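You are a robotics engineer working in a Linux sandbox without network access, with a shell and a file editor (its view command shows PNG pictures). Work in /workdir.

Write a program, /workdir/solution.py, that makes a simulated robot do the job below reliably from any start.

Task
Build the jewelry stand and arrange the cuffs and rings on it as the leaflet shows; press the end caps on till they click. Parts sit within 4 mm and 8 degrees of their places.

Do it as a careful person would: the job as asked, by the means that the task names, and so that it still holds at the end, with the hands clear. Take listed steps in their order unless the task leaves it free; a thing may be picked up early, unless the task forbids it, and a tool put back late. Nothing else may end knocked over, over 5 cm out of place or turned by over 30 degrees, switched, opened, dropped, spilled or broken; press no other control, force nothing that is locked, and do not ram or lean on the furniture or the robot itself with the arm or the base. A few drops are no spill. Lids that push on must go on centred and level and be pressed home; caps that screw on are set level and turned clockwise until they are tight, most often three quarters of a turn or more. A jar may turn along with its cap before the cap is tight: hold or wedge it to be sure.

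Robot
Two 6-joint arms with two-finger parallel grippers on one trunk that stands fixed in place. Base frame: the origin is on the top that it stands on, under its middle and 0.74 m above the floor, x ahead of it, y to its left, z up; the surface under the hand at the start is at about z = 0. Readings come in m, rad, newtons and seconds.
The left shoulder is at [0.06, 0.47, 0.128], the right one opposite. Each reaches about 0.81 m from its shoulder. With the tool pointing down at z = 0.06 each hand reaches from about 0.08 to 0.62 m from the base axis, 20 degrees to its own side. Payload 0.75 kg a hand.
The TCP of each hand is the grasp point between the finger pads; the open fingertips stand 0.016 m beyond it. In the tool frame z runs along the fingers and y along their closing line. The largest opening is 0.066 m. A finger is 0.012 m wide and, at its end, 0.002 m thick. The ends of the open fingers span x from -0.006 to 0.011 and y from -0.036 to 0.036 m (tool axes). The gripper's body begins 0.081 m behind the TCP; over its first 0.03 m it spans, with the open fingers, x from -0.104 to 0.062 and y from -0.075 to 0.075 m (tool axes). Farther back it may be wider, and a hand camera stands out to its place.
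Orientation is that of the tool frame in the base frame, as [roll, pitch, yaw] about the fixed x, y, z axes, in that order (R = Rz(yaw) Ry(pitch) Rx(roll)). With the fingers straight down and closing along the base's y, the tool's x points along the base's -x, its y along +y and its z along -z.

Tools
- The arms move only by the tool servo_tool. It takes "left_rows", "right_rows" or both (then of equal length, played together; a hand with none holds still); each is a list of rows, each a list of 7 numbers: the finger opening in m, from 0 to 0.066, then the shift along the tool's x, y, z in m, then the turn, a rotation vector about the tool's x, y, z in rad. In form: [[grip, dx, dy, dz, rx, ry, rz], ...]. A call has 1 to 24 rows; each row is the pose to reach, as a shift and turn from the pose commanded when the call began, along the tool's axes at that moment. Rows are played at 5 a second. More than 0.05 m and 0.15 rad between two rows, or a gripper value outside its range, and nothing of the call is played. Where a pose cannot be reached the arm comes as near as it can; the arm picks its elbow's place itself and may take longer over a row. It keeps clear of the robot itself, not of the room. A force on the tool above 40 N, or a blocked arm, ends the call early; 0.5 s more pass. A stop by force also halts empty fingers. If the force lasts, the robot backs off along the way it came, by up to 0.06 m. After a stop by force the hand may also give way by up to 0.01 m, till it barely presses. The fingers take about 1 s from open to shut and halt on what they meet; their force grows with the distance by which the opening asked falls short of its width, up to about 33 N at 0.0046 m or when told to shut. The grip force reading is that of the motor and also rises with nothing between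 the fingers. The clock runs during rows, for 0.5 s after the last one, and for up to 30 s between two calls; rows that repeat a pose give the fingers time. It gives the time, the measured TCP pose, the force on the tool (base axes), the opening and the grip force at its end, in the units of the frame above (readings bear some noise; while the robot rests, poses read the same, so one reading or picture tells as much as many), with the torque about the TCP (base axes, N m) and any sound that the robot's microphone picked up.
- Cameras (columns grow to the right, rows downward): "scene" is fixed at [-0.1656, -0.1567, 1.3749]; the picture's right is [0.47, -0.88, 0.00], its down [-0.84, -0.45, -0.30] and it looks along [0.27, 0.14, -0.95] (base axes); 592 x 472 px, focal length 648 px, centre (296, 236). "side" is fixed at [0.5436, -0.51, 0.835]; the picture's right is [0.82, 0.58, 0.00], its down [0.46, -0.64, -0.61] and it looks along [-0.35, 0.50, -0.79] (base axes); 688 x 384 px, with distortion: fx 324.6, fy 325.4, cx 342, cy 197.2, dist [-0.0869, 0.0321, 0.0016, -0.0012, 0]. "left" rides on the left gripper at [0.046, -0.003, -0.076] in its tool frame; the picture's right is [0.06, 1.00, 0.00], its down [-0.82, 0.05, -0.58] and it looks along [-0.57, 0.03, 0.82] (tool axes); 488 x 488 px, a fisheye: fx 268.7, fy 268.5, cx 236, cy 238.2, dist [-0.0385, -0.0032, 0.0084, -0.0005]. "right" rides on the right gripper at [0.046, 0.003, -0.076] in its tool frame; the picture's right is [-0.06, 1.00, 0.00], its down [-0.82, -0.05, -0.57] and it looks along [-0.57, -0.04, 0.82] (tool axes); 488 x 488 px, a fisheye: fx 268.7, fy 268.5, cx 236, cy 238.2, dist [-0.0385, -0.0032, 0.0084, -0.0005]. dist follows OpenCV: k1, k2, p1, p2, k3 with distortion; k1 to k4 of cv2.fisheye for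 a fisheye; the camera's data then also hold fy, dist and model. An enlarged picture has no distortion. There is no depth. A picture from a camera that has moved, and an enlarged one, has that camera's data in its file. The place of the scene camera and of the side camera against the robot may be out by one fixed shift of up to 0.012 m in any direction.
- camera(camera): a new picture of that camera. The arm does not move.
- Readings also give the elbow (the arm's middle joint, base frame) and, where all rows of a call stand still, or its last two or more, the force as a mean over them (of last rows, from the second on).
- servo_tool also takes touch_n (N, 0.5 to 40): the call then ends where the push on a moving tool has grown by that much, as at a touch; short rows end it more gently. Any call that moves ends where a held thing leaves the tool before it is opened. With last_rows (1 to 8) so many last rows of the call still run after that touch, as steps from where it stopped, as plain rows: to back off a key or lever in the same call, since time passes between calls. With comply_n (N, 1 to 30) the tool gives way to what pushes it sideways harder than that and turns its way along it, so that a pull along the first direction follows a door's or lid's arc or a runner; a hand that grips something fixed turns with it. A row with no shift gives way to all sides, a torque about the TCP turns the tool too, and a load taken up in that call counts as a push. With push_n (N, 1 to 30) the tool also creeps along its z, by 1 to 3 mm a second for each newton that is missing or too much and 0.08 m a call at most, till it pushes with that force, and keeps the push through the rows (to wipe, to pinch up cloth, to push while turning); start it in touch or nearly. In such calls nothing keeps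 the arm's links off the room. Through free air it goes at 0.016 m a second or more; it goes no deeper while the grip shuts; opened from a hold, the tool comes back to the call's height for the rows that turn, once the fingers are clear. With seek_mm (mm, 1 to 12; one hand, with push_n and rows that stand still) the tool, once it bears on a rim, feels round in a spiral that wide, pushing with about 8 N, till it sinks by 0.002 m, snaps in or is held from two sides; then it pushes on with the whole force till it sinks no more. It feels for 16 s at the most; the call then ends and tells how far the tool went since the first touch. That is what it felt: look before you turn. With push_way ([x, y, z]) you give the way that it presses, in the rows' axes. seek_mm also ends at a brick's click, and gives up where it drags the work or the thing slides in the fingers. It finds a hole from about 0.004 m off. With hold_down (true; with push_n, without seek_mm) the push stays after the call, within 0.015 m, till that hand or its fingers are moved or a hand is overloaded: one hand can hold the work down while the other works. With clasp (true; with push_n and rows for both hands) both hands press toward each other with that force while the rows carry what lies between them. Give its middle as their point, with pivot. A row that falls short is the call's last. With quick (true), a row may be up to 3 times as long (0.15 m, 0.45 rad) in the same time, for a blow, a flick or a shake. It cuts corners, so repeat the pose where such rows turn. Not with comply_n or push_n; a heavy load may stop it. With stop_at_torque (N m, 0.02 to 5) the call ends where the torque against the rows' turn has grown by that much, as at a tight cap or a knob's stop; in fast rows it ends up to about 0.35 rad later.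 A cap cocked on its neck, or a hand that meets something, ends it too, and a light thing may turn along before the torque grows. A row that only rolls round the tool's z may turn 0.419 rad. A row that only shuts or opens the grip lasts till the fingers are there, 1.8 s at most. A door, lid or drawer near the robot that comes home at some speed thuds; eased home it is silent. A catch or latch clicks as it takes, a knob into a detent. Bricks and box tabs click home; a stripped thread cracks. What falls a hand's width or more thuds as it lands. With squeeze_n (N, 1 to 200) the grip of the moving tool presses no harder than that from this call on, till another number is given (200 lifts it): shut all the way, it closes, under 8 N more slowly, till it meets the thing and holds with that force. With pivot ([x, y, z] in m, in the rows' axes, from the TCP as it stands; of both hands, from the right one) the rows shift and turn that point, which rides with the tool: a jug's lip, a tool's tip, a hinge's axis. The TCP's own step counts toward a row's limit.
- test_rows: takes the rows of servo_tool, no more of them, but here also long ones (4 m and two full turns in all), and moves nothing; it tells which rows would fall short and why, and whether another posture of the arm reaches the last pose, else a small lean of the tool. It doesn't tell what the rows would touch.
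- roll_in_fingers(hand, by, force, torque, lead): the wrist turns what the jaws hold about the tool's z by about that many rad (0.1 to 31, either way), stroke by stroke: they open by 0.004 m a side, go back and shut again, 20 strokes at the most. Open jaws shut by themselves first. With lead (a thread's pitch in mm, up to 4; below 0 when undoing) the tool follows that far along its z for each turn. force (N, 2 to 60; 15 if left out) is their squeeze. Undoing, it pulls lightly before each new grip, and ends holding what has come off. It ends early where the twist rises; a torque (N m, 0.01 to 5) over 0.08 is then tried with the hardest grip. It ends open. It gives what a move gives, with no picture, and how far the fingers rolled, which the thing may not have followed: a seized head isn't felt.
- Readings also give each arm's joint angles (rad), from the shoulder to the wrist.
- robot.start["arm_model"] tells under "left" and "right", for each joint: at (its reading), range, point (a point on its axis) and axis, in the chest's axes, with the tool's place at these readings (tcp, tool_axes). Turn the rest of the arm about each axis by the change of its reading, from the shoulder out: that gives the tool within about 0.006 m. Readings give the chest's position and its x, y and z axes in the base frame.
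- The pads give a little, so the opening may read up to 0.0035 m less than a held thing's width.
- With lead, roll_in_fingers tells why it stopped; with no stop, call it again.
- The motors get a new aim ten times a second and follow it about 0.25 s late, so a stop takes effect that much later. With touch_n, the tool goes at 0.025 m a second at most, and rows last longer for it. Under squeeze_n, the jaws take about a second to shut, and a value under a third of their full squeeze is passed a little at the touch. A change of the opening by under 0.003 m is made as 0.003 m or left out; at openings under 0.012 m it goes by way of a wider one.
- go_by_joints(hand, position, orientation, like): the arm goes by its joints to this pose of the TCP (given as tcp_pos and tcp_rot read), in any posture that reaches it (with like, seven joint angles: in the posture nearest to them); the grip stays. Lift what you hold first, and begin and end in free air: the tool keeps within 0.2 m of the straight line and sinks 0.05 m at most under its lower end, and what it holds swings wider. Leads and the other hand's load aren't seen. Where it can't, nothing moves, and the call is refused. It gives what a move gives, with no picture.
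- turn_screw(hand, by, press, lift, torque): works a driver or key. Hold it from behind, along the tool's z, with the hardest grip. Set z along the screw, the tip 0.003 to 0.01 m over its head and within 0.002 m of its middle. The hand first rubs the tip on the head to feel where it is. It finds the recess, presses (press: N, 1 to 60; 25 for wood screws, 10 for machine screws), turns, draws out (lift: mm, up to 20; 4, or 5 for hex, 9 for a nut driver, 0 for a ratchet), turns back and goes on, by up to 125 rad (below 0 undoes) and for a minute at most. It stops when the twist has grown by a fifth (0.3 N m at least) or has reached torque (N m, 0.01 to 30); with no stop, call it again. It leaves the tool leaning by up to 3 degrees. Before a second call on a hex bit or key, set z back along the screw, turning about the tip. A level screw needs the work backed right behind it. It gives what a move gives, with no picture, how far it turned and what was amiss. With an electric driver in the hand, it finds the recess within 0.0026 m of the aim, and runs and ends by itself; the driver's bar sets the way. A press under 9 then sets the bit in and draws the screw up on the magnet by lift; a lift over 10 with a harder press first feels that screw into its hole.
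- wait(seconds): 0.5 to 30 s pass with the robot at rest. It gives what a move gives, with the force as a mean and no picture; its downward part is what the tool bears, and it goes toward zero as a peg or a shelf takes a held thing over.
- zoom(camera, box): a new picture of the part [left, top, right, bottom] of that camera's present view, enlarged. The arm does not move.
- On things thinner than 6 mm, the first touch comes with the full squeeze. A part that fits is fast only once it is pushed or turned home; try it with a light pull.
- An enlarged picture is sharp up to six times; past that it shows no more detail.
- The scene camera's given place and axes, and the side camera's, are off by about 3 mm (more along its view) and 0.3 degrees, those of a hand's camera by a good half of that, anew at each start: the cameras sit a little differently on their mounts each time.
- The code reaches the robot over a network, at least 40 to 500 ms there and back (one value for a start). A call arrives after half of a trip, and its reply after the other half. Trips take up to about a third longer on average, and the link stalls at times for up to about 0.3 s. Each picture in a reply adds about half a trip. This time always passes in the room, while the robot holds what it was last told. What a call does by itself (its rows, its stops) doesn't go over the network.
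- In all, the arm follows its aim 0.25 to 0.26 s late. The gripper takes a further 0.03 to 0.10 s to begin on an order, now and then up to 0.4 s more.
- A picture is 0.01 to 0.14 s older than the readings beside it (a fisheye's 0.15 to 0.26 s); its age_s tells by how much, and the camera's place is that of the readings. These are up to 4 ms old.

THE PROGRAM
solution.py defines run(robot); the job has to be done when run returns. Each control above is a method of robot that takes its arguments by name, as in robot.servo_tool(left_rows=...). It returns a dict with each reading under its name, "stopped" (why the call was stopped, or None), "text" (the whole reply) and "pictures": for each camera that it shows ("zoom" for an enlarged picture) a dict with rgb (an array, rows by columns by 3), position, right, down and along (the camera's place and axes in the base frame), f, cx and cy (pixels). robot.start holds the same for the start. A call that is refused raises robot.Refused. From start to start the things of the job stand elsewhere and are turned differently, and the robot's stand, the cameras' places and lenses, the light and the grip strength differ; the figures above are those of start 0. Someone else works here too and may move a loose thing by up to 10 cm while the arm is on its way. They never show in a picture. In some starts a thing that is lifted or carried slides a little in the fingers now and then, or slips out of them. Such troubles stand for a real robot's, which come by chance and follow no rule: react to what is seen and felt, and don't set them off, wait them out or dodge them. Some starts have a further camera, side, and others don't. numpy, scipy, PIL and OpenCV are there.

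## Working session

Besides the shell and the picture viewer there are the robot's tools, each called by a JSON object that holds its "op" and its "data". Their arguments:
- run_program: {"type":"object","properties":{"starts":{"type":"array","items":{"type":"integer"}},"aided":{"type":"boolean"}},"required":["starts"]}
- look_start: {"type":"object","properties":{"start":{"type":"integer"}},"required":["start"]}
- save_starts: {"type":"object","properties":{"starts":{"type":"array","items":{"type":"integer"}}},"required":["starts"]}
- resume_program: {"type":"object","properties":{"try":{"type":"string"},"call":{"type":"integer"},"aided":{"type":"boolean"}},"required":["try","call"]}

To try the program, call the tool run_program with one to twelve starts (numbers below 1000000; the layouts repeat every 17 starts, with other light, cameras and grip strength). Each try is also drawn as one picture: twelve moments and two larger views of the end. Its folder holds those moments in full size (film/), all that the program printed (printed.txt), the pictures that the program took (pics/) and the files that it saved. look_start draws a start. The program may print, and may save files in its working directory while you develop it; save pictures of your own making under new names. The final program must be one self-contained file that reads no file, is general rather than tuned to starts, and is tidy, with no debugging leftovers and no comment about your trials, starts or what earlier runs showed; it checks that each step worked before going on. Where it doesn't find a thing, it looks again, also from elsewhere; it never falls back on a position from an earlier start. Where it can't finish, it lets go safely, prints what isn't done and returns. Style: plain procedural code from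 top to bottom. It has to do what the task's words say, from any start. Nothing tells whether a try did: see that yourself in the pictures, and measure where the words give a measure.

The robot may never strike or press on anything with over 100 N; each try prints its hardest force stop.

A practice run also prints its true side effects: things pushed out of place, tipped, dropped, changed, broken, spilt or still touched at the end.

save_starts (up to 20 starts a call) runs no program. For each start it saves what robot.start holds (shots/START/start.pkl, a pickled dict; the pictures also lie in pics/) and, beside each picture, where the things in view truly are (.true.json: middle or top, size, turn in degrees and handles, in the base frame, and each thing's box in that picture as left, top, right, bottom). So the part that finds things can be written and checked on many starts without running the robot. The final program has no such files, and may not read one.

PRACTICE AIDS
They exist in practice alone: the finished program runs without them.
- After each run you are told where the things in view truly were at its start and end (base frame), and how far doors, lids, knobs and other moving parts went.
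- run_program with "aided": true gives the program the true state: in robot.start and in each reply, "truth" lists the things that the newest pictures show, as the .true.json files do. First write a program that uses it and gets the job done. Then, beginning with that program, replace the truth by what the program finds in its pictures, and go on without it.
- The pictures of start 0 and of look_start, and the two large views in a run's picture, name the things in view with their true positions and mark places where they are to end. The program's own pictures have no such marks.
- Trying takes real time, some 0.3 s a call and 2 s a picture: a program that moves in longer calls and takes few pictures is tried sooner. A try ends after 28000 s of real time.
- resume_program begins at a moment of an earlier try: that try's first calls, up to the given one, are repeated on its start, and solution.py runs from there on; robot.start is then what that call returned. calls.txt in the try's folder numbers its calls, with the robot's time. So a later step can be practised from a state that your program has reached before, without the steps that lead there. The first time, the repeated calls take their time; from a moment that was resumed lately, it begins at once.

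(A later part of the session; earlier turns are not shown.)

{"op": "run_program", "data": {"starts": [2040,2041,2042,2043,2044,2045,2046,2047,2048,2049,2050,2051]}}

```text
start 2040: the program ran to its end; ended at 1610 s after 869 calls; force stops 0; side effects: none; picture: runs/039_start2040/film.png
truly, at the start (base frame, m): walnut upright middle [0.299, 0.368, 0.064], turned 59.0 degrees; walnut upright middle [0.433, 0.373, 0.064], turned 38.0 degrees; velvet bar middle [0.36, 0.305, 0.025], turned -90.0 degrees; gold cuff middle [0.356, -0.174, 0.033], turned -170.0 degrees; silver cuff middle [0.269, 0.055, 0.033], turned -164.0 degrees; black cuff middle [0.315, -0.197, 0.033], turned 0.0 degrees; teal cuff middle [0.17, -0.197, 0.028], turned 108.0 degrees; ring cone middle [0.45, -0.12, 0.047], turned -90.0 degrees; ring cone middle [0.45, -0.175, 0.047], turned -90.0 degrees; gold ring middle [0.335, -0.289, 0.014], turned -168.0 degrees; red ring middle [0.446, -0.309, 0.014], turned -136.0 degrees; silver ring middle [0.152, 0.01, 0.005], turned 13.0 degrees; green ring middle [0.174, -0.25, 0.005], turned -41.0 degrees; pink earring dish middle [0.251, 0.257, 0.022], turned -106.0 degrees; brass end cap middle [0.163, 0.239, 0.012], turned 133.0 degrees; brass end cap middle [0.216, 0.347, 0.016], turned 165.0 degrees
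truly, at the end (base frame, m): walnut upright middle [0.41, -0.026, 0.071], turned 90.0 degrees; walnut upright middle [0.41, 0.146, 0.071], turned -90.0 degrees; velvet bar middle [0.411, 0.059, 0.098], turned -90.0 degrees; gold cuff middle [0.409, 0.115, 0.093], turned -90.0 degrees; silver cuff middle [0.41, 0.079, 0.093], turned 90.0 degrees; black cuff middle [0.409, 0.043, 0.093], turned -90.0 degrees; teal cuff middle [0.408, 0.006, 0.093], turned -90.0 degrees; ring cone middle [0.333, -0.02, 0.049], turned -108.0 degrees; ring cone middle [0.333, 0.035, 0.049], turned -134.0 degrees; gold ring middle [0.332, 0.034, 0.034], turned 15.0 degrees; red ring middle [0.333, 0.035, 0.043], turned 94.0 degrees; silver ring middle [0.332, -0.02, 0.034], turned 44.0 degrees; green ring middle [0.333, -0.02, 0.043], turned -80.0 degrees; pink earring dish middle [0.34, 0.119, 0.029], turned 14.0 degrees; brass end cap middle [0.41, 0.146, 0.123], turned -90.0 degrees; brass end cap middle [0.41, -0.026, 0.123], turned -90.0 degrees
Setback: the left arm was stopped: stopped in row 6 (left hand): the held thing left the tool; the commanded pose is now the measured one
Setback: the right arm was stopped: stopped in row 6 (right hand): the held thing left the tool; the commanded pose is now the measured one
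Done: both caps clicked, and all parts are in their places.

start 2041: the program ran to its end; ended at 1470 s after 890 calls; force stops 0; side effects: none; picture: runs/039_start2041/film.png
truly, at the start (base frame, m): walnut upright middle [0.349, 0.213, 0.064], turned -122.0 degrees; walnut upright middle [0.28, 0.272, 0.027], turned 10.0 degrees; velvet bar middle [0.346, 0.354, 0.025], turned 159.0 degrees; gold cuff middle [0.318, -0.344, 0.033], turned 30.0 degrees; silver cuff middle [0.177, -0.214, 0.033], turned 162.0 degrees; black cuff middle [0.135, -0.065, 0.028], turned -109.0 degrees; teal cuff middle [0.134, -0.003, 0.028], turned 106.0 degrees; ring cone middle [0.4, -0.17, 0.047], turned -90.0 degrees; ring cone middle [0.4, -0.225, 0.047], turned -90.0 degrees; gold ring middle [0.02, -0.205, 0.005], turned -98.0 degrees; red ring middle [0.248, -0.162, 0.014], turned 28.0 degrees; silver ring middle [0.082, 0.099, 0.005], turned 54.0 degrees; green ring middle [0.17, -0.368, 0.014], turned -62.0 degrees; pink earring dish middle [0.103, -0.154, 0.013], turned 128.0 degrees; brass end cap middle [0.146, 0.262, 0.016], turned 21.0 degrees; brass end cap middle [0.174, 0.333, 0.016], turned 68.0 degrees
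truly, at the end (base frame, m): walnut upright middle [0.36, -0.076, 0.071], turned -90.0 degrees; walnut upright middle [0.36, 0.096, 0.071], turned -90.0 degrees; velvet bar middle [0.361, 0.01, 0.098], turned -90.0 degrees; gold cuff middle [0.361, 0.064, 0.093], turned -90.0 degrees; silver cuff middle [0.361, 0.028, 0.093], turned 90.0 degrees; black cuff middle [0.361, -0.007, 0.093], turned 90.0 degrees; teal cuff middle [0.361, -0.044, 0.093], turned 90.0 degrees; ring cone middle [0.283, -0.07, 0.049], turned -106.0 degrees; ring cone middle [0.283, -0.015, 0.049], turned -136.0 degrees; gold ring middle [0.282, -0.015, 0.034], turned 111.0 degrees; red ring middle [0.282, -0.016, 0.043], turned -93.0 degrees; silver ring middle [0.282, -0.071, 0.034], turned 10.0 degrees; green ring middle [0.283, -0.069, 0.043], turned 73.0 degrees; pink earring dish middle [0.288, 0.07, 0.029], turned -66.0 degrees; brass end cap middle [0.36, 0.096, 0.123], turned 91.0 degrees; brass end cap middle [0.36, -0.076, 0.123], turned -90.0 degrees
Setback: the gold ring isn't where it was
Done: both caps clicked, and all parts are in their places.

start 2042: the program ran to its end; ended at 1514 s after 928 calls; force stops 0; side effects: none; picture: runs/039_start2042/film.png
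truly, at the start (base frame, m): walnut upright middle [0.275, 0.137, 0.064], turned -175.0 degrees; walnut upright middle [0.13, 0.296, 0.018], turned 81.0 degrees; velvet bar middle [0.385, 0.366, 0.025], turned 155.0 degrees; gold cuff middle [0.309, -0.203, 0.033], turned -24.0 degrees; silver cuff middle [0.156, 0.04, 0.024], turned -154.0 degrees; black cuff middle [0.461, -0.285, 0.033], turned -171.0 degrees; teal cuff middle [0.204, -0.237, 0.033], turned -178.0 degrees; ring cone middle [0.45, -0.17, 0.047], turned -90.0 degrees; ring cone middle [0.45, -0.225, 0.047], turned -90.0 degrees; gold ring middle [0.175, -0.395, 0.005], turned 69.0 degrees; red ring middle [0.098, -0.194, 0.005], turned -3.0 degrees; silver ring middle [0.172, -0.072, 0.005], turned 14.0 degrees; green ring middle [0.417, -0.222, 0.014], turned -85.0 degrees; pink earring dish middle [0.254, -0.081, 0.022], turned 86.0 degrees; brass end cap middle [0.375, 0.16, 0.016], turned 3.0 degrees; brass end cap middle [0.254, 0.335, 0.016], turned -17.0 degrees
truly, at the end (base frame, m): walnut upright middle [0.411, -0.076, 0.071], turned 90.0 degrees; walnut upright middle [0.41, 0.096, 0.071], turned -90.0 degrees; velvet bar middle [0.41, 0.009, 0.098], turned -90.0 degrees; gold cuff middle [0.412, 0.064, 0.093], turned 90.0 degrees; silver cuff middle [0.412, 0.027, 0.093], turned -91.0 degrees; black cuff middle [0.411, -0.011, 0.093], turned -90.0 degrees; teal cuff middle [0.411, -0.045, 0.093], turned 90.0 degrees; ring cone middle [0.333, -0.07, 0.049], turned -107.0 degrees; ring cone middle [0.333, -0.015, 0.049], turned -137.0 degrees; gold ring middle [0.333, -0.014, 0.034], turned -143.0 degrees; red ring middle [0.334, -0.015, 0.043], turned -83.0 degrees; silver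 ring middle [0.334, -0.069, 0.034], turned -32.0 degrees; green ring middle [0.333, -0.071, 0.043], turned -28.0 degrees; pink earring dish middle [0.339, 0.07, 0.029], turned 117.0 degrees; brass end cap middle [0.41, 0.096, 0.123], turned 90.0 degrees; brass end cap middle [0.411, -0.076, 0.123], turned 90.0 degrees
Setback: the gold cap has slid too far in the fingers
Done: both caps clicked, and all parts are in their places.

start 2043: the program ran to its end; ended at 1522 s after 954 calls; force stops 0; side effects: none; picture: runs/039_start2043/film.png
truly, at the start (base frame, m): walnut upright middle [0.442, 0.389, 0.064], turned -38.0 degrees; walnut upright middle [0.112, 0.279, 0.008], turned 19.0 degrees; velvet bar middle [0.36, 0.305, 0.025], turned -90.0 degrees; gold cuff middle [0.221, -0.003, 0.033], turned -130.0 degrees; silver cuff middle [0.415, -0.216, 0.033], turned -2.0 degrees; black cuff middle [0.277, -0.117, 0.033], turned -26.0 degrees; teal cuff middle [0.29, -0.263, 0.033], turned -90.0 degrees; ring cone middle [0.45, -0.12, 0.047], turned -90.0 degrees; ring cone middle [0.45, -0.175, 0.047], turned -90.0 degrees; gold ring middle [0.287, -0.344, 0.005], turned 177.0 degrees; red ring middle [0.292, -0.191, 0.014], turned 134.0 degrees; silver ring middle [0.188, -0.138, 0.014], turned 138.0 degrees; green ring middle [0.211, -0.296, 0.014], turned -177.0 degrees; pink earring dish middle [0.174, 0.17, 0.019], turned 153.0 degrees; brass end cap middle [0.209, 0.067, 0.016], turned 47.0 degrees; brass end cap middle [0.235, 0.323, 0.016], turned 81.0 degrees
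truly, at the end (base frame, m): walnut upright middle [0.41, -0.026, 0.071], turned -90.0 degrees; walnut upright middle [0.41, 0.146, 0.071], turned 90.0 degrees; velvet bar middle [0.411, 0.06, 0.098], turned 90.0 degrees; gold cuff middle [0.41, 0.114, 0.093], turned -90.0 degrees; silver cuff middle [0.409, 0.078, 0.093], turned -90.0 degrees; black cuff middle [0.409, 0.042, 0.093], turned 90.0 degrees; teal cuff middle [0.409, 0.005, 0.093], turned 90.0 degrees; ring cone middle [0.333, -0.02, 0.049], turned -107.0 degrees; ring cone middle [0.333, 0.035, 0.049], turned -134.0 degrees; gold ring middle [0.333, 0.033, 0.034], turned -79.0 degrees; red ring middle [0.333, 0.034, 0.043], turned -1.0 degrees; silver ring middle [0.332, -0.021, 0.034], turned -174.0 degrees; green ring middle [0.332, -0.02, 0.043], turned -60.0 degrees; pink earring dish middle [0.338, 0.12, 0.029], turned -57.0 degrees; brass end cap middle [0.41, -0.026, 0.123], turned -90.0 degrees; brass end cap middle [0.41, 0.146, 0.123], turned 90.0 degrees
Setback: the left arm was stopped: stopped in row 13 (left hand): the held thing left the tool; the commanded pose is now the measured one
Setback: the right arm was stopped: stopped in row 11 (right hand): the held thing left the tool; the commanded pose is now the measured one
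Setback: the left hand has met something
Done: both caps clicked, and all parts are in their places.

start 2044: the program ran to its end; ended at 1432 s after 864 calls; force stops 0; side effects: none; picture: runs/039_start2044/film.png
truly, at the start (base frame, m): walnut upright middle [0.352, 0.314, 0.064], turned 180.0 degrees; walnut upright middle [0.139, 0.313, 0.064], turned 119.0 degrees; velvet bar middle [0.233, 0.357, 0.025], turned 97.0 degrees; gold cuff middle [0.159, -0.194, 0.033], turned 13.0 degrees; silver cuff middle [0.163, -0.091, 0.033], turned -54.0 degrees; black cuff middle [0.383, -0.373, 0.033], turned 117.0 degrees; teal cuff middle [0.11, 0.024, 0.024], turned -22.0 degrees; ring cone middle [0.4, -0.17, 0.047], turned -90.0 degrees; ring cone middle [0.4, -0.225, 0.047], turned -90.0 degrees; gold ring middle [0.35, -0.165, 0.014], turned -117.0 degrees; red ring middle [0.121, -0.278, 0.005], turned 72.0 degrees; silver ring middle [0.2, -0.375, 0.014], turned 150.0 degrees; green ring middle [0.399, -0.278, 0.014], turned 88.0 degrees; pink earring dish middle [0.173, 0.112, 0.022], turned 119.0 degrees; brass end cap middle [0.095, -0.049, 0.007], turned 58.0 degrees; brass end cap middle [0.162, 0.229, 0.016], turned 143.0 degrees
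truly, at the end (base frame, m): walnut upright middle [0.361, -0.076, 0.071], turned -90.0 degrees; walnut upright middle [0.359, 0.096, 0.071], turned -90.0 degrees; velvet bar middle [0.36, 0.011, 0.098], turned -90.0 degrees; gold cuff middle [0.361, 0.063, 0.093], turned -90.0 degrees; silver cuff middle [0.361, 0.028, 0.093], turned -90.0 degrees; black cuff middle [0.361, -0.009, 0.093], turned 90.0 degrees; teal cuff middle [0.36, -0.046, 0.093], turned -90.0 degrees; ring cone middle [0.283, -0.07, 0.049], turned -107.0 degrees; ring cone middle [0.283, -0.015, 0.049], turned -137.0 degrees; gold ring middle [0.283, -0.015, 0.034], turned -72.0 degrees; red ring middle [0.282, -0.016, 0.043], turned -108.0 degrees; silver ring middle [0.282, -0.071, 0.034], turned -61.0 degrees; green ring middle [0.282, -0.071, 0.043], turned 134.0 degrees; pink earring dish middle [0.29, 0.069, 0.029], turned 28.0 degrees; brass end cap middle [0.361, -0.076, 0.123], turned 90.0 degrees; brass end cap middle [0.359, 0.096, 0.123], turned 89.0 degrees
Done: both caps clicked, and all parts are in their places.

start 2045: the program ran to its end; ended at 1681 s after 1069 calls; force stops 0; side effects: none; picture: runs/039_start2045/film.png
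truly, at the start (base frame, m): walnut upright middle [0.122, 0.046, 0.008], turned -13.0 degrees; walnut upright middle [0.293, 0.215, 0.064], turned -56.0 degrees; velvet bar middle [0.252, 0.278, 0.025], turned -7.0 degrees; gold cuff middle [0.227, 0.037, 0.033], turned -9.0 degrees; silver cuff middle [0.222, -0.339, 0.028], turned -131.0 degrees; black cuff middle [0.459, -0.228, 0.033], turned 118.0 degrees; teal cuff middle [0.338, -0.309, 0.033], turned -66.0 degrees; ring cone middle [0.45, -0.12, 0.047], turned -90.0 degrees; ring cone middle [0.45, -0.175, 0.047], turned -90.0 degrees; gold ring middle [0.189, -0.259, 0.014], turned 12.0 degrees; red ring middle [0.3, -0.192, 0.014], turned 62.0 degrees; silver ring middle [0.134, 0.005, 0.005], turned -175.0 degrees; green ring middle [0.395, -0.158, 0.014], turned 162.0 degrees; pink earring dish middle [0.201, -0.182, 0.022], turned 24.0 degrees; brass end cap middle [0.214, -0.041, 0.016], turned -69.0 degrees; brass end cap middle [0.199, 0.367, 0.016], turned 51.0 degrees
truly, at the end (base frame, m): walnut upright middle [0.41, 0.146, 0.071], turned -89.0 degrees; walnut upright middle [0.41, -0.026, 0.071], turned -90.0 degrees; velvet bar middle [0.409, 0.061, 0.098], turned 90.0 degrees; gold cuff middle [0.411, 0.114, 0.093], turned -90.0 degrees; silver cuff middle [0.409, 0.078, 0.093], turned 90.0 degrees; black cuff middle [0.41, 0.041, 0.093], turned 90.0 degrees; teal cuff middle [0.411, 0.006, 0.093], turned 90.0 degrees; ring cone middle [0.333, -0.02, 0.049], turned -107.0 degrees; ring cone middle [0.333, 0.035, 0.049], turned 177.0 degrees; gold ring middle [0.333, 0.035, 0.034], turned 148.0 degrees; red ring middle [0.333, 0.036, 0.043], turned -120.0 degrees; silver ring middle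 [0.332, -0.02, 0.034], turned 150.0 degrees; green ring middle [0.332, -0.021, 0.043], turned -91.0 degrees; pink earring dish middle [0.338, 0.119, 0.029], turned 100.0 degrees; brass end cap middle [0.41, -0.026, 0.123], turned -90.0 degrees; brass end cap middle [0.41, 0.146, 0.123], turned -89.0 degrees
Setback: the silver ring isn't where it was
Done: both caps clicked, and all parts are in their places.

start 2046: the program ran to its end; ended at 1564 s after 855 calls; force stops 0; side effects: none; picture: runs/039_start2046/film.png
truly, at the start (base frame, m): walnut upright middle [0.427, 0.283, 0.064], turned -153.0 degrees; walnut upright middle [0.327, 0.177, 0.064], turned -33.0 degrees; velvet bar middle [0.249, 0.298, 0.025], turned -175.0 degrees; gold cuff middle [0.149, -0.094, 0.024], turned -1.0 degrees; silver cuff middle [0.235, -0.365, 0.033], turned -17.0 degrees; black cuff middle [0.166, -0.328, 0.024], turned -174.0 degrees; teal cuff middle [0.165, -0.197, 0.024], turned -176.0 degrees; ring cone middle [0.45, -0.22, 0.047], turned -90.0 degrees; ring cone middle [0.45, -0.275, 0.047], turned -90.0 degrees; gold ring middle [0.213, 0.033, 0.014], turned 100.0 degrees; red ring middle [0.365, -0.304, 0.014], turned 108.0 degrees; silver ring middle [0.33, -0.405, 0.014], turned -25.0 degrees; green ring middle [0.347, -0.212, 0.014], turned -59.0 degrees; pink earring dish middle [0.191, 0.126, 0.022], turned 96.0 degrees; brass end cap middle [0.27, 0.122, 0.016], turned 104.0 degrees; brass end cap middle [0.195, 0.19, 0.016], turned 116.0 degrees
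truly, at the end (base frame, m): walnut upright middle [0.41, 0.046, 0.071], turned 91.0 degrees; walnut upright middle [0.41, -0.126, 0.071], turned -90.0 degrees; velvet bar middle [0.41, -0.039, 0.098], turned -90.0 degrees; gold cuff middle [0.409, 0.015, 0.093], turned -90.0 degrees; silver cuff middle [0.409, -0.024, 0.093], turned -90.0 degrees; black cuff middle [0.409, -0.058, 0.093], turned 90.0 degrees; teal cuff middle [0.408, -0.094, 0.093], turned -90.0 degrees; ring cone middle [0.333, -0.12, 0.049], turned -107.0 degrees; ring cone middle [0.333, -0.065, 0.049], turned -148.0 degrees; gold ring middle [0.333, -0.065, 0.034], turned -20.0 degrees; red ring middle [0.332, -0.066, 0.043], turned 141.0 degrees; silver ring middle [0.332, -0.12, 0.034], turned 138.0 degrees; green ring middle [0.334, -0.12, 0.043], turned 150.0 degrees; pink earring dish middle [0.338, 0.02, 0.029], turned -134.0 degrees; brass end cap middle [0.41, -0.125, 0.123], turned 90.0 degrees; brass end cap middle [0.41, 0.046, 0.123], turned -89.0 degrees
Done: both caps clicked, and all parts are in their places.

start 2047: the program ran to its end; ended at 1687 s after 1026 calls; force stops 0; side effects: none; picture: runs/039_start2047/film.png
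truly, at the start (base frame, m): walnut upright middle [0.276, 0.365, 0.064], turned 10.0 degrees; walnut upright middle [0.303, 0.233, 0.064], turned 35.0 degrees; velvet bar middle [0.192, 0.306, 0.025], turned 2.0 degrees; gold cuff middle [0.407, -0.285, 0.033], turned -151.0 degrees; silver cuff middle [0.239, -0.118, 0.033], turned 10.0 degrees; black cuff middle [0.314, -0.257, 0.033], turned -144.0 degrees; teal cuff middle [0.213, 0.07, 0.033], turned -171.0 degrees; ring cone middle [0.45, -0.12, 0.047], turned -90.0 degrees; ring cone middle [0.45, -0.175, 0.047], turned -90.0 degrees; gold ring middle [0.328, -0.342, 0.005], turned 117.0 degrees; red ring middle [0.172, -0.126, 0.005], turned -9.0 degrees; silver ring middle [0.473, -0.288, 0.014], turned 60.0 degrees; green ring middle [0.229, -0.337, 0.01], turned 149.0 degrees; pink earring dish middle [0.216, -0.043, 0.022], turned 28.0 degrees; brass end cap middle [0.163, 0.178, 0.012], turned 61.0 degrees; brass end cap middle [0.238, 0.367, 0.016], turned 10.0 degrees
truly, at the end (base frame, m): walnut upright middle [0.41, 0.146, 0.071], turned -90.0 degrees; walnut upright middle [0.41, -0.026, 0.071], turned -90.0 degrees; velvet bar middle [0.41, 0.059, 0.098], turned 90.0 degrees; gold cuff middle [0.409, 0.114, 0.093], turned 90.0 degrees; silver cuff middle [0.409, 0.076, 0.093], turned -90.0 degrees; black cuff middle [0.409, 0.043, 0.093], turned 90.0 degrees; teal cuff middle [0.409, 0.006, 0.093], turned 90.0 degrees; ring cone middle [0.334, -0.019, 0.049], turned -107.0 degrees; ring cone middle [0.333, 0.035, 0.049], turned -135.0 degrees; gold ring middle [0.333, 0.035, 0.034], turned -136.0 degrees; red ring middle [0.333, 0.034, 0.043], turned 8.0 degrees; silver ring middle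 [0.333, -0.02, 0.034], turned 135.0 degrees; green ring middle [0.334, -0.018, 0.043], turned -116.0 degrees; pink earring dish middle [0.339, 0.119, 0.029], turned 73.0 degrees; brass end cap middle [0.41, 0.146, 0.123], turned 90.0 degrees; brass end cap middle [0.41, -0.026, 0.123], turned 90.0 degrees
Setback: the silver cuff isn't where it was
Done: both caps clicked, and all parts are in their places.

start 2048: the program ran to its end; ended at 1424 s after 805 calls; force stops 0; side effects: none; picture: runs/039_start2048/film.png
truly, at the start (base frame, m): walnut upright middle [0.105, 0.146, 0.008], turned 10.0 degrees; walnut upright middle [0.243, 0.083, 0.064], turned 108.0 degrees; velvet bar middle [0.36, 0.205, 0.025], turned -90.0 degrees; gold cuff middle [0.469, -0.393, 0.033], turned -165.0 degrees; silver cuff middle [0.308, -0.357, 0.033], turned 171.0 degrees; black cuff middle [0.289, -0.432, 0.028], turned 64.0 degrees; teal cuff middle [0.223, -0.246, 0.033], turned 145.0 degrees; ring cone middle [0.45, -0.22, 0.047], turned -90.0 degrees; ring cone middle [0.45, -0.275, 0.047], turned -90.0 degrees; gold ring middle [0.288, -0.196, 0.014], turned 69.0 degrees; red ring middle [0.212, -0.359, 0.014], turned 46.0 degrees; silver ring middle [0.232, -0.105, 0.014], turned -31.0 degrees; green ring middle [0.245, -0.179, 0.014], turned -46.0 degrees; pink earring dish middle [0.179, -0.041, 0.021], turned -168.0 degrees; brass end cap middle [0.311, 0.119, 0.016], turned 152.0 degrees; brass end cap middle [0.211, 0.27, 0.016], turned 101.0 degrees
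truly, at the end (base frame, m): walnut upright middle [0.41, 0.046, 0.071], turned 90.0 degrees; walnut upright middle [0.41, -0.126, 0.071], turned 90.0 degrees; velvet bar middle [0.409, -0.041, 0.098], turned -90.0 degrees; gold cuff middle [0.411, 0.014, 0.093], turned -90.0 degrees; silver cuff middle [0.411, -0.022, 0.093], turned 90.0 degrees; black cuff middle [0.411, -0.059, 0.093], turned -90.0 degrees; teal cuff middle [0.411, -0.094, 0.093], turned 90.0 degrees; ring cone middle [0.333, -0.12, 0.049], turned -106.0 degrees; ring cone middle [0.333, -0.064, 0.049], turned -151.0 degrees; gold ring middle [0.334, -0.064, 0.034], turned 83.0 degrees; red ring middle [0.333, -0.066, 0.043], turned -59.0 degrees; silver ring middle [0.332, -0.12, 0.034], turned -31.0 degrees; green ring middle [0.332, -0.118, 0.043], turned 98.0 degrees; pink earring dish middle [0.34, 0.019, 0.029], turned -14.0 degrees; brass end cap middle [0.41, -0.126, 0.123], turned 90.0 degrees; brass end cap middle [0.41, 0.046, 0.123], turned -90.0 degrees
Done: both caps clicked, and all parts are in their places.

start 2049: the program ran to its end; ended at 1553 s after 905 calls; force stops 0; side effects: none; picture: runs/039_start2049/film.png
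truly, at the start (base frame, m): walnut upright middle [0.399, 0.326, 0.064], turned 176.0 degrees; walnut upright middle [0.454, 0.39, 0.064], turned 113.0 degrees; velvet bar middle [0.36, 0.305, 0.025], turned -90.0 degrees; gold cuff middle [0.23, -0.127, 0.033], turned -169.0 degrees; silver cuff middle [0.159, 0.025, 0.008], turned -53.0 degrees; black cuff middle [0.329, -0.306, 0.033], turned -164.0 degrees; teal cuff middle [0.469, -0.293, 0.033], turned 63.0 degrees; ring cone middle [0.45, -0.12, 0.047], turned -90.0 degrees; ring cone middle [0.45, -0.175, 0.047], turned -90.0 degrees; gold ring middle [0.22, 0.045, 0.014], turned 111.0 degrees; red ring middle [0.226, -0.319, 0.014], turned -104.0 degrees; silver ring middle [0.086, 0.007, 0.005], turned 105.0 degrees; green ring middle [0.465, -0.082, 0.014], turned 118.0 degrees; pink earring dish middle [0.2, 0.161, 0.022], turned 127.0 degrees; brass end cap middle [0.305, 0.239, 0.016], turned -54.0 degrees; brass end cap middle [0.226, 0.367, 0.016], turned 112.0 degrees
truly, at the end (base frame, m): walnut upright middle [0.41, 0.146, 0.071], turned 90.0 degrees; walnut upright middle [0.41, -0.026, 0.071], turned 90.0 degrees; velvet bar middle [0.41, 0.059, 0.098], turned -90.0 degrees; gold cuff middle [0.412, 0.113, 0.093], turned -91.0 degrees; silver cuff middle [0.411, 0.078, 0.093], turned -90.0 degrees; black cuff middle [0.411, 0.042, 0.093], turned -90.0 degrees; teal cuff middle [0.411, 0.005, 0.093], turned 90.0 degrees; ring cone middle [0.332, -0.021, 0.049], turned -110.0 degrees; ring cone middle [0.333, 0.035, 0.049], turned -127.0 degrees; gold ring middle [0.332, 0.035, 0.034], turned -178.0 degrees; red ring middle [0.332, 0.035, 0.043], turned 59.0 degrees; silver ring middle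 [0.332, -0.021, 0.034], turned -171.0 degrees; green ring middle [0.331, -0.021, 0.043], turned 85.0 degrees; pink earring dish middle [0.339, 0.119, 0.029], turned 66.0 degrees; brass end cap middle [0.41, 0.146, 0.123], turned -90.0 degrees; brass end cap middle [0.41, -0.026, 0.123], turned -90.0 degrees
Done: both caps clicked, and all parts are in their places.

start 2050: the program ran to its end; ended at 1835 s after 923 calls; force stops 0; side effects: none; picture: runs/039_start2050/film.png
truly, at the start (base frame, m): walnut upright middle [0.305, 0.368, 0.064], turned 8.0 degrees; walnut upright middle [0.253, 0.068, 0.064], turned -11.0 degrees; velvet bar middle [0.171, 0.249, 0.023], turned -122.0 degrees; gold cuff middle [0.411, -0.394, 0.028], turned -169.0 degrees; silver cuff middle [0.282, -0.247, 0.033], turned 172.0 degrees; black cuff middle [0.297, -0.353, 0.033], turned 95.0 degrees; teal cuff middle [0.202, -0.049, 0.033], turned -134.0 degrees; ring cone middle [0.45, -0.17, 0.047], turned -90.0 degrees; ring cone middle [0.45, -0.225, 0.047], turned -90.0 degrees; gold ring middle [0.455, -0.298, 0.014], turned -44.0 degrees; red ring middle [0.221, -0.24, 0.014], turned -70.0 degrees; silver ring middle [0.335, -0.194, 0.014], turned -68.0 degrees; green ring middle [0.196, 0.019, 0.014], turned 24.0 degrees; pink earring dish middle [0.179, -0.144, 0.021], turned -74.0 degrees; brass end cap middle [0.161, 0.082, 0.007], turned -152.0 degrees; brass end cap middle [0.397, 0.37, 0.016], turned 171.0 degrees
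truly, at the end (base frame, m): walnut upright middle [0.41, 0.096, 0.071], turned -90.0 degrees; walnut upright middle [0.41, -0.076, 0.071], turned -90.0 degrees; velvet bar middle [0.411, 0.01, 0.098], turned 90.0 degrees; gold cuff middle [0.411, 0.064, 0.093], turned -89.0 degrees; silver cuff middle [0.411, 0.028, 0.093], turned 90.0 degrees; black cuff middle [0.411, -0.008, 0.093], turned -90.0 degrees; teal cuff middle [0.411, -0.045, 0.093], turned -90.0 degrees; ring cone middle [0.333, -0.069, 0.049], turned -107.0 degrees; ring cone middle [0.333, -0.015, 0.049], turned -138.0 degrees; gold ring middle [0.333, -0.015, 0.034], turned -41.0 degrees; red ring middle [0.332, -0.014, 0.043], turned -84.0 degrees; silver ring middle [0.333, -0.07, 0.034], turned 54.0 degrees; green ring middle [0.333, -0.07, 0.043], turned 99.0 degrees; pink earring dish middle [0.339, 0.071, 0.029], turned 134.0 degrees; brass end cap middle [0.41, -0.076, 0.123], turned -90.0 degrees; brass end cap middle [0.41, 0.096, 0.123], turned 90.0 degrees
Setback: the velvet bar isn't where it was
Done: both caps clicked, and all parts are in their places.

start 2051: the program ran to its end; ended at 1411 s after 904 calls; force stops 0; side effects: none; picture: runs/039_start2051/film.png
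truly, at the start (base frame, m): walnut upright middle [0.369, 0.489, 0.013], turned 90.0 degrees; walnut upright middle [0.275, 0.266, 0.064], turned -174.0 degrees; velvet bar middle [0.281, 0.394, 0.025], turned -97.0 degrees; gold cuff middle [0.415, -0.342, 0.028], turned -150.0 degrees; silver cuff middle [0.198, -0.087, 0.033], turned 149.0 degrees; black cuff middle [0.38, -0.105, 0.033], turned -136.0 degrees; teal cuff middle [0.349, -0.216, 0.033], turned 8.0 degrees; ring cone middle [0.45, -0.12, 0.047], turned -90.0 degrees; ring cone middle [0.45, -0.175, 0.047], turned -90.0 degrees; gold ring middle [0.426, -0.279, 0.014], turned 60.0 degrees; red ring middle [0.173, -0.239, 0.011], turned 94.0 degrees; silver ring middle [0.252, -0.003, 0.014], turned 142.0 degrees; green ring middle [0.224, -0.182, 0.014], turned 115.0 degrees; pink earring dish middle [0.21, 0.111, 0.022], turned 42.0 degrees; brass end cap middle [0.174, 0.23, 0.013], turned -140.0 degrees; brass end cap middle [0.221, 0.323, 0.016], turned -112.0 degrees
truly, at the end (base frame, m): walnut upright middle [0.41, 0.146, 0.071], turned 90.0 degrees; walnut upright middle [0.409, -0.026, 0.071], turned -90.0 degrees; velvet bar middle [0.41, 0.06, 0.098], turned 90.0 degrees; gold cuff middle [0.41, 0.115, 0.093], turned 90.0 degrees; silver cuff middle [0.41, 0.077, 0.093], turned 90.0 degrees; black cuff middle [0.41, 0.044, 0.093], turned -90.0 degrees; teal cuff middle [0.41, 0.007, 0.093], turned 90.0 degrees; ring cone middle [0.333, -0.02, 0.049], turned -108.0 degrees; ring cone middle [0.333, 0.035, 0.049], turned -133.0 degrees; gold ring middle [0.332, 0.035, 0.034], turned -75.0 degrees; red ring middle [0.332, 0.035, 0.043], turned 54.0 degrees; silver ring middle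 [0.333, -0.019, 0.034], turned 111.0 degrees; green ring middle [0.333, -0.02, 0.043], turned 172.0 degrees; pink earring dish middle [0.339, 0.119, 0.029], turned 176.0 degrees; brass end cap middle [0.409, -0.026, 0.123], turned -90.0 degrees; brass end cap middle [0.41, 0.146, 0.123], turned -90.0 degrees
Done: both caps clicked, and all parts are in their places.
```

```bash
cd /workdir; ls runs | tail -15; cmp solution.py final_039.py && echo same; wc -l solution.py
```

```text
036_start1110
037_start1108
038_start1108
039_start2040
039_start2041
039_start2042
039_start2043
039_start2044
039_start2045
039_start2046
039_start2047
039_start2048
039_start2049
039_start2050
039_start2051
same
2002 solution.py
```

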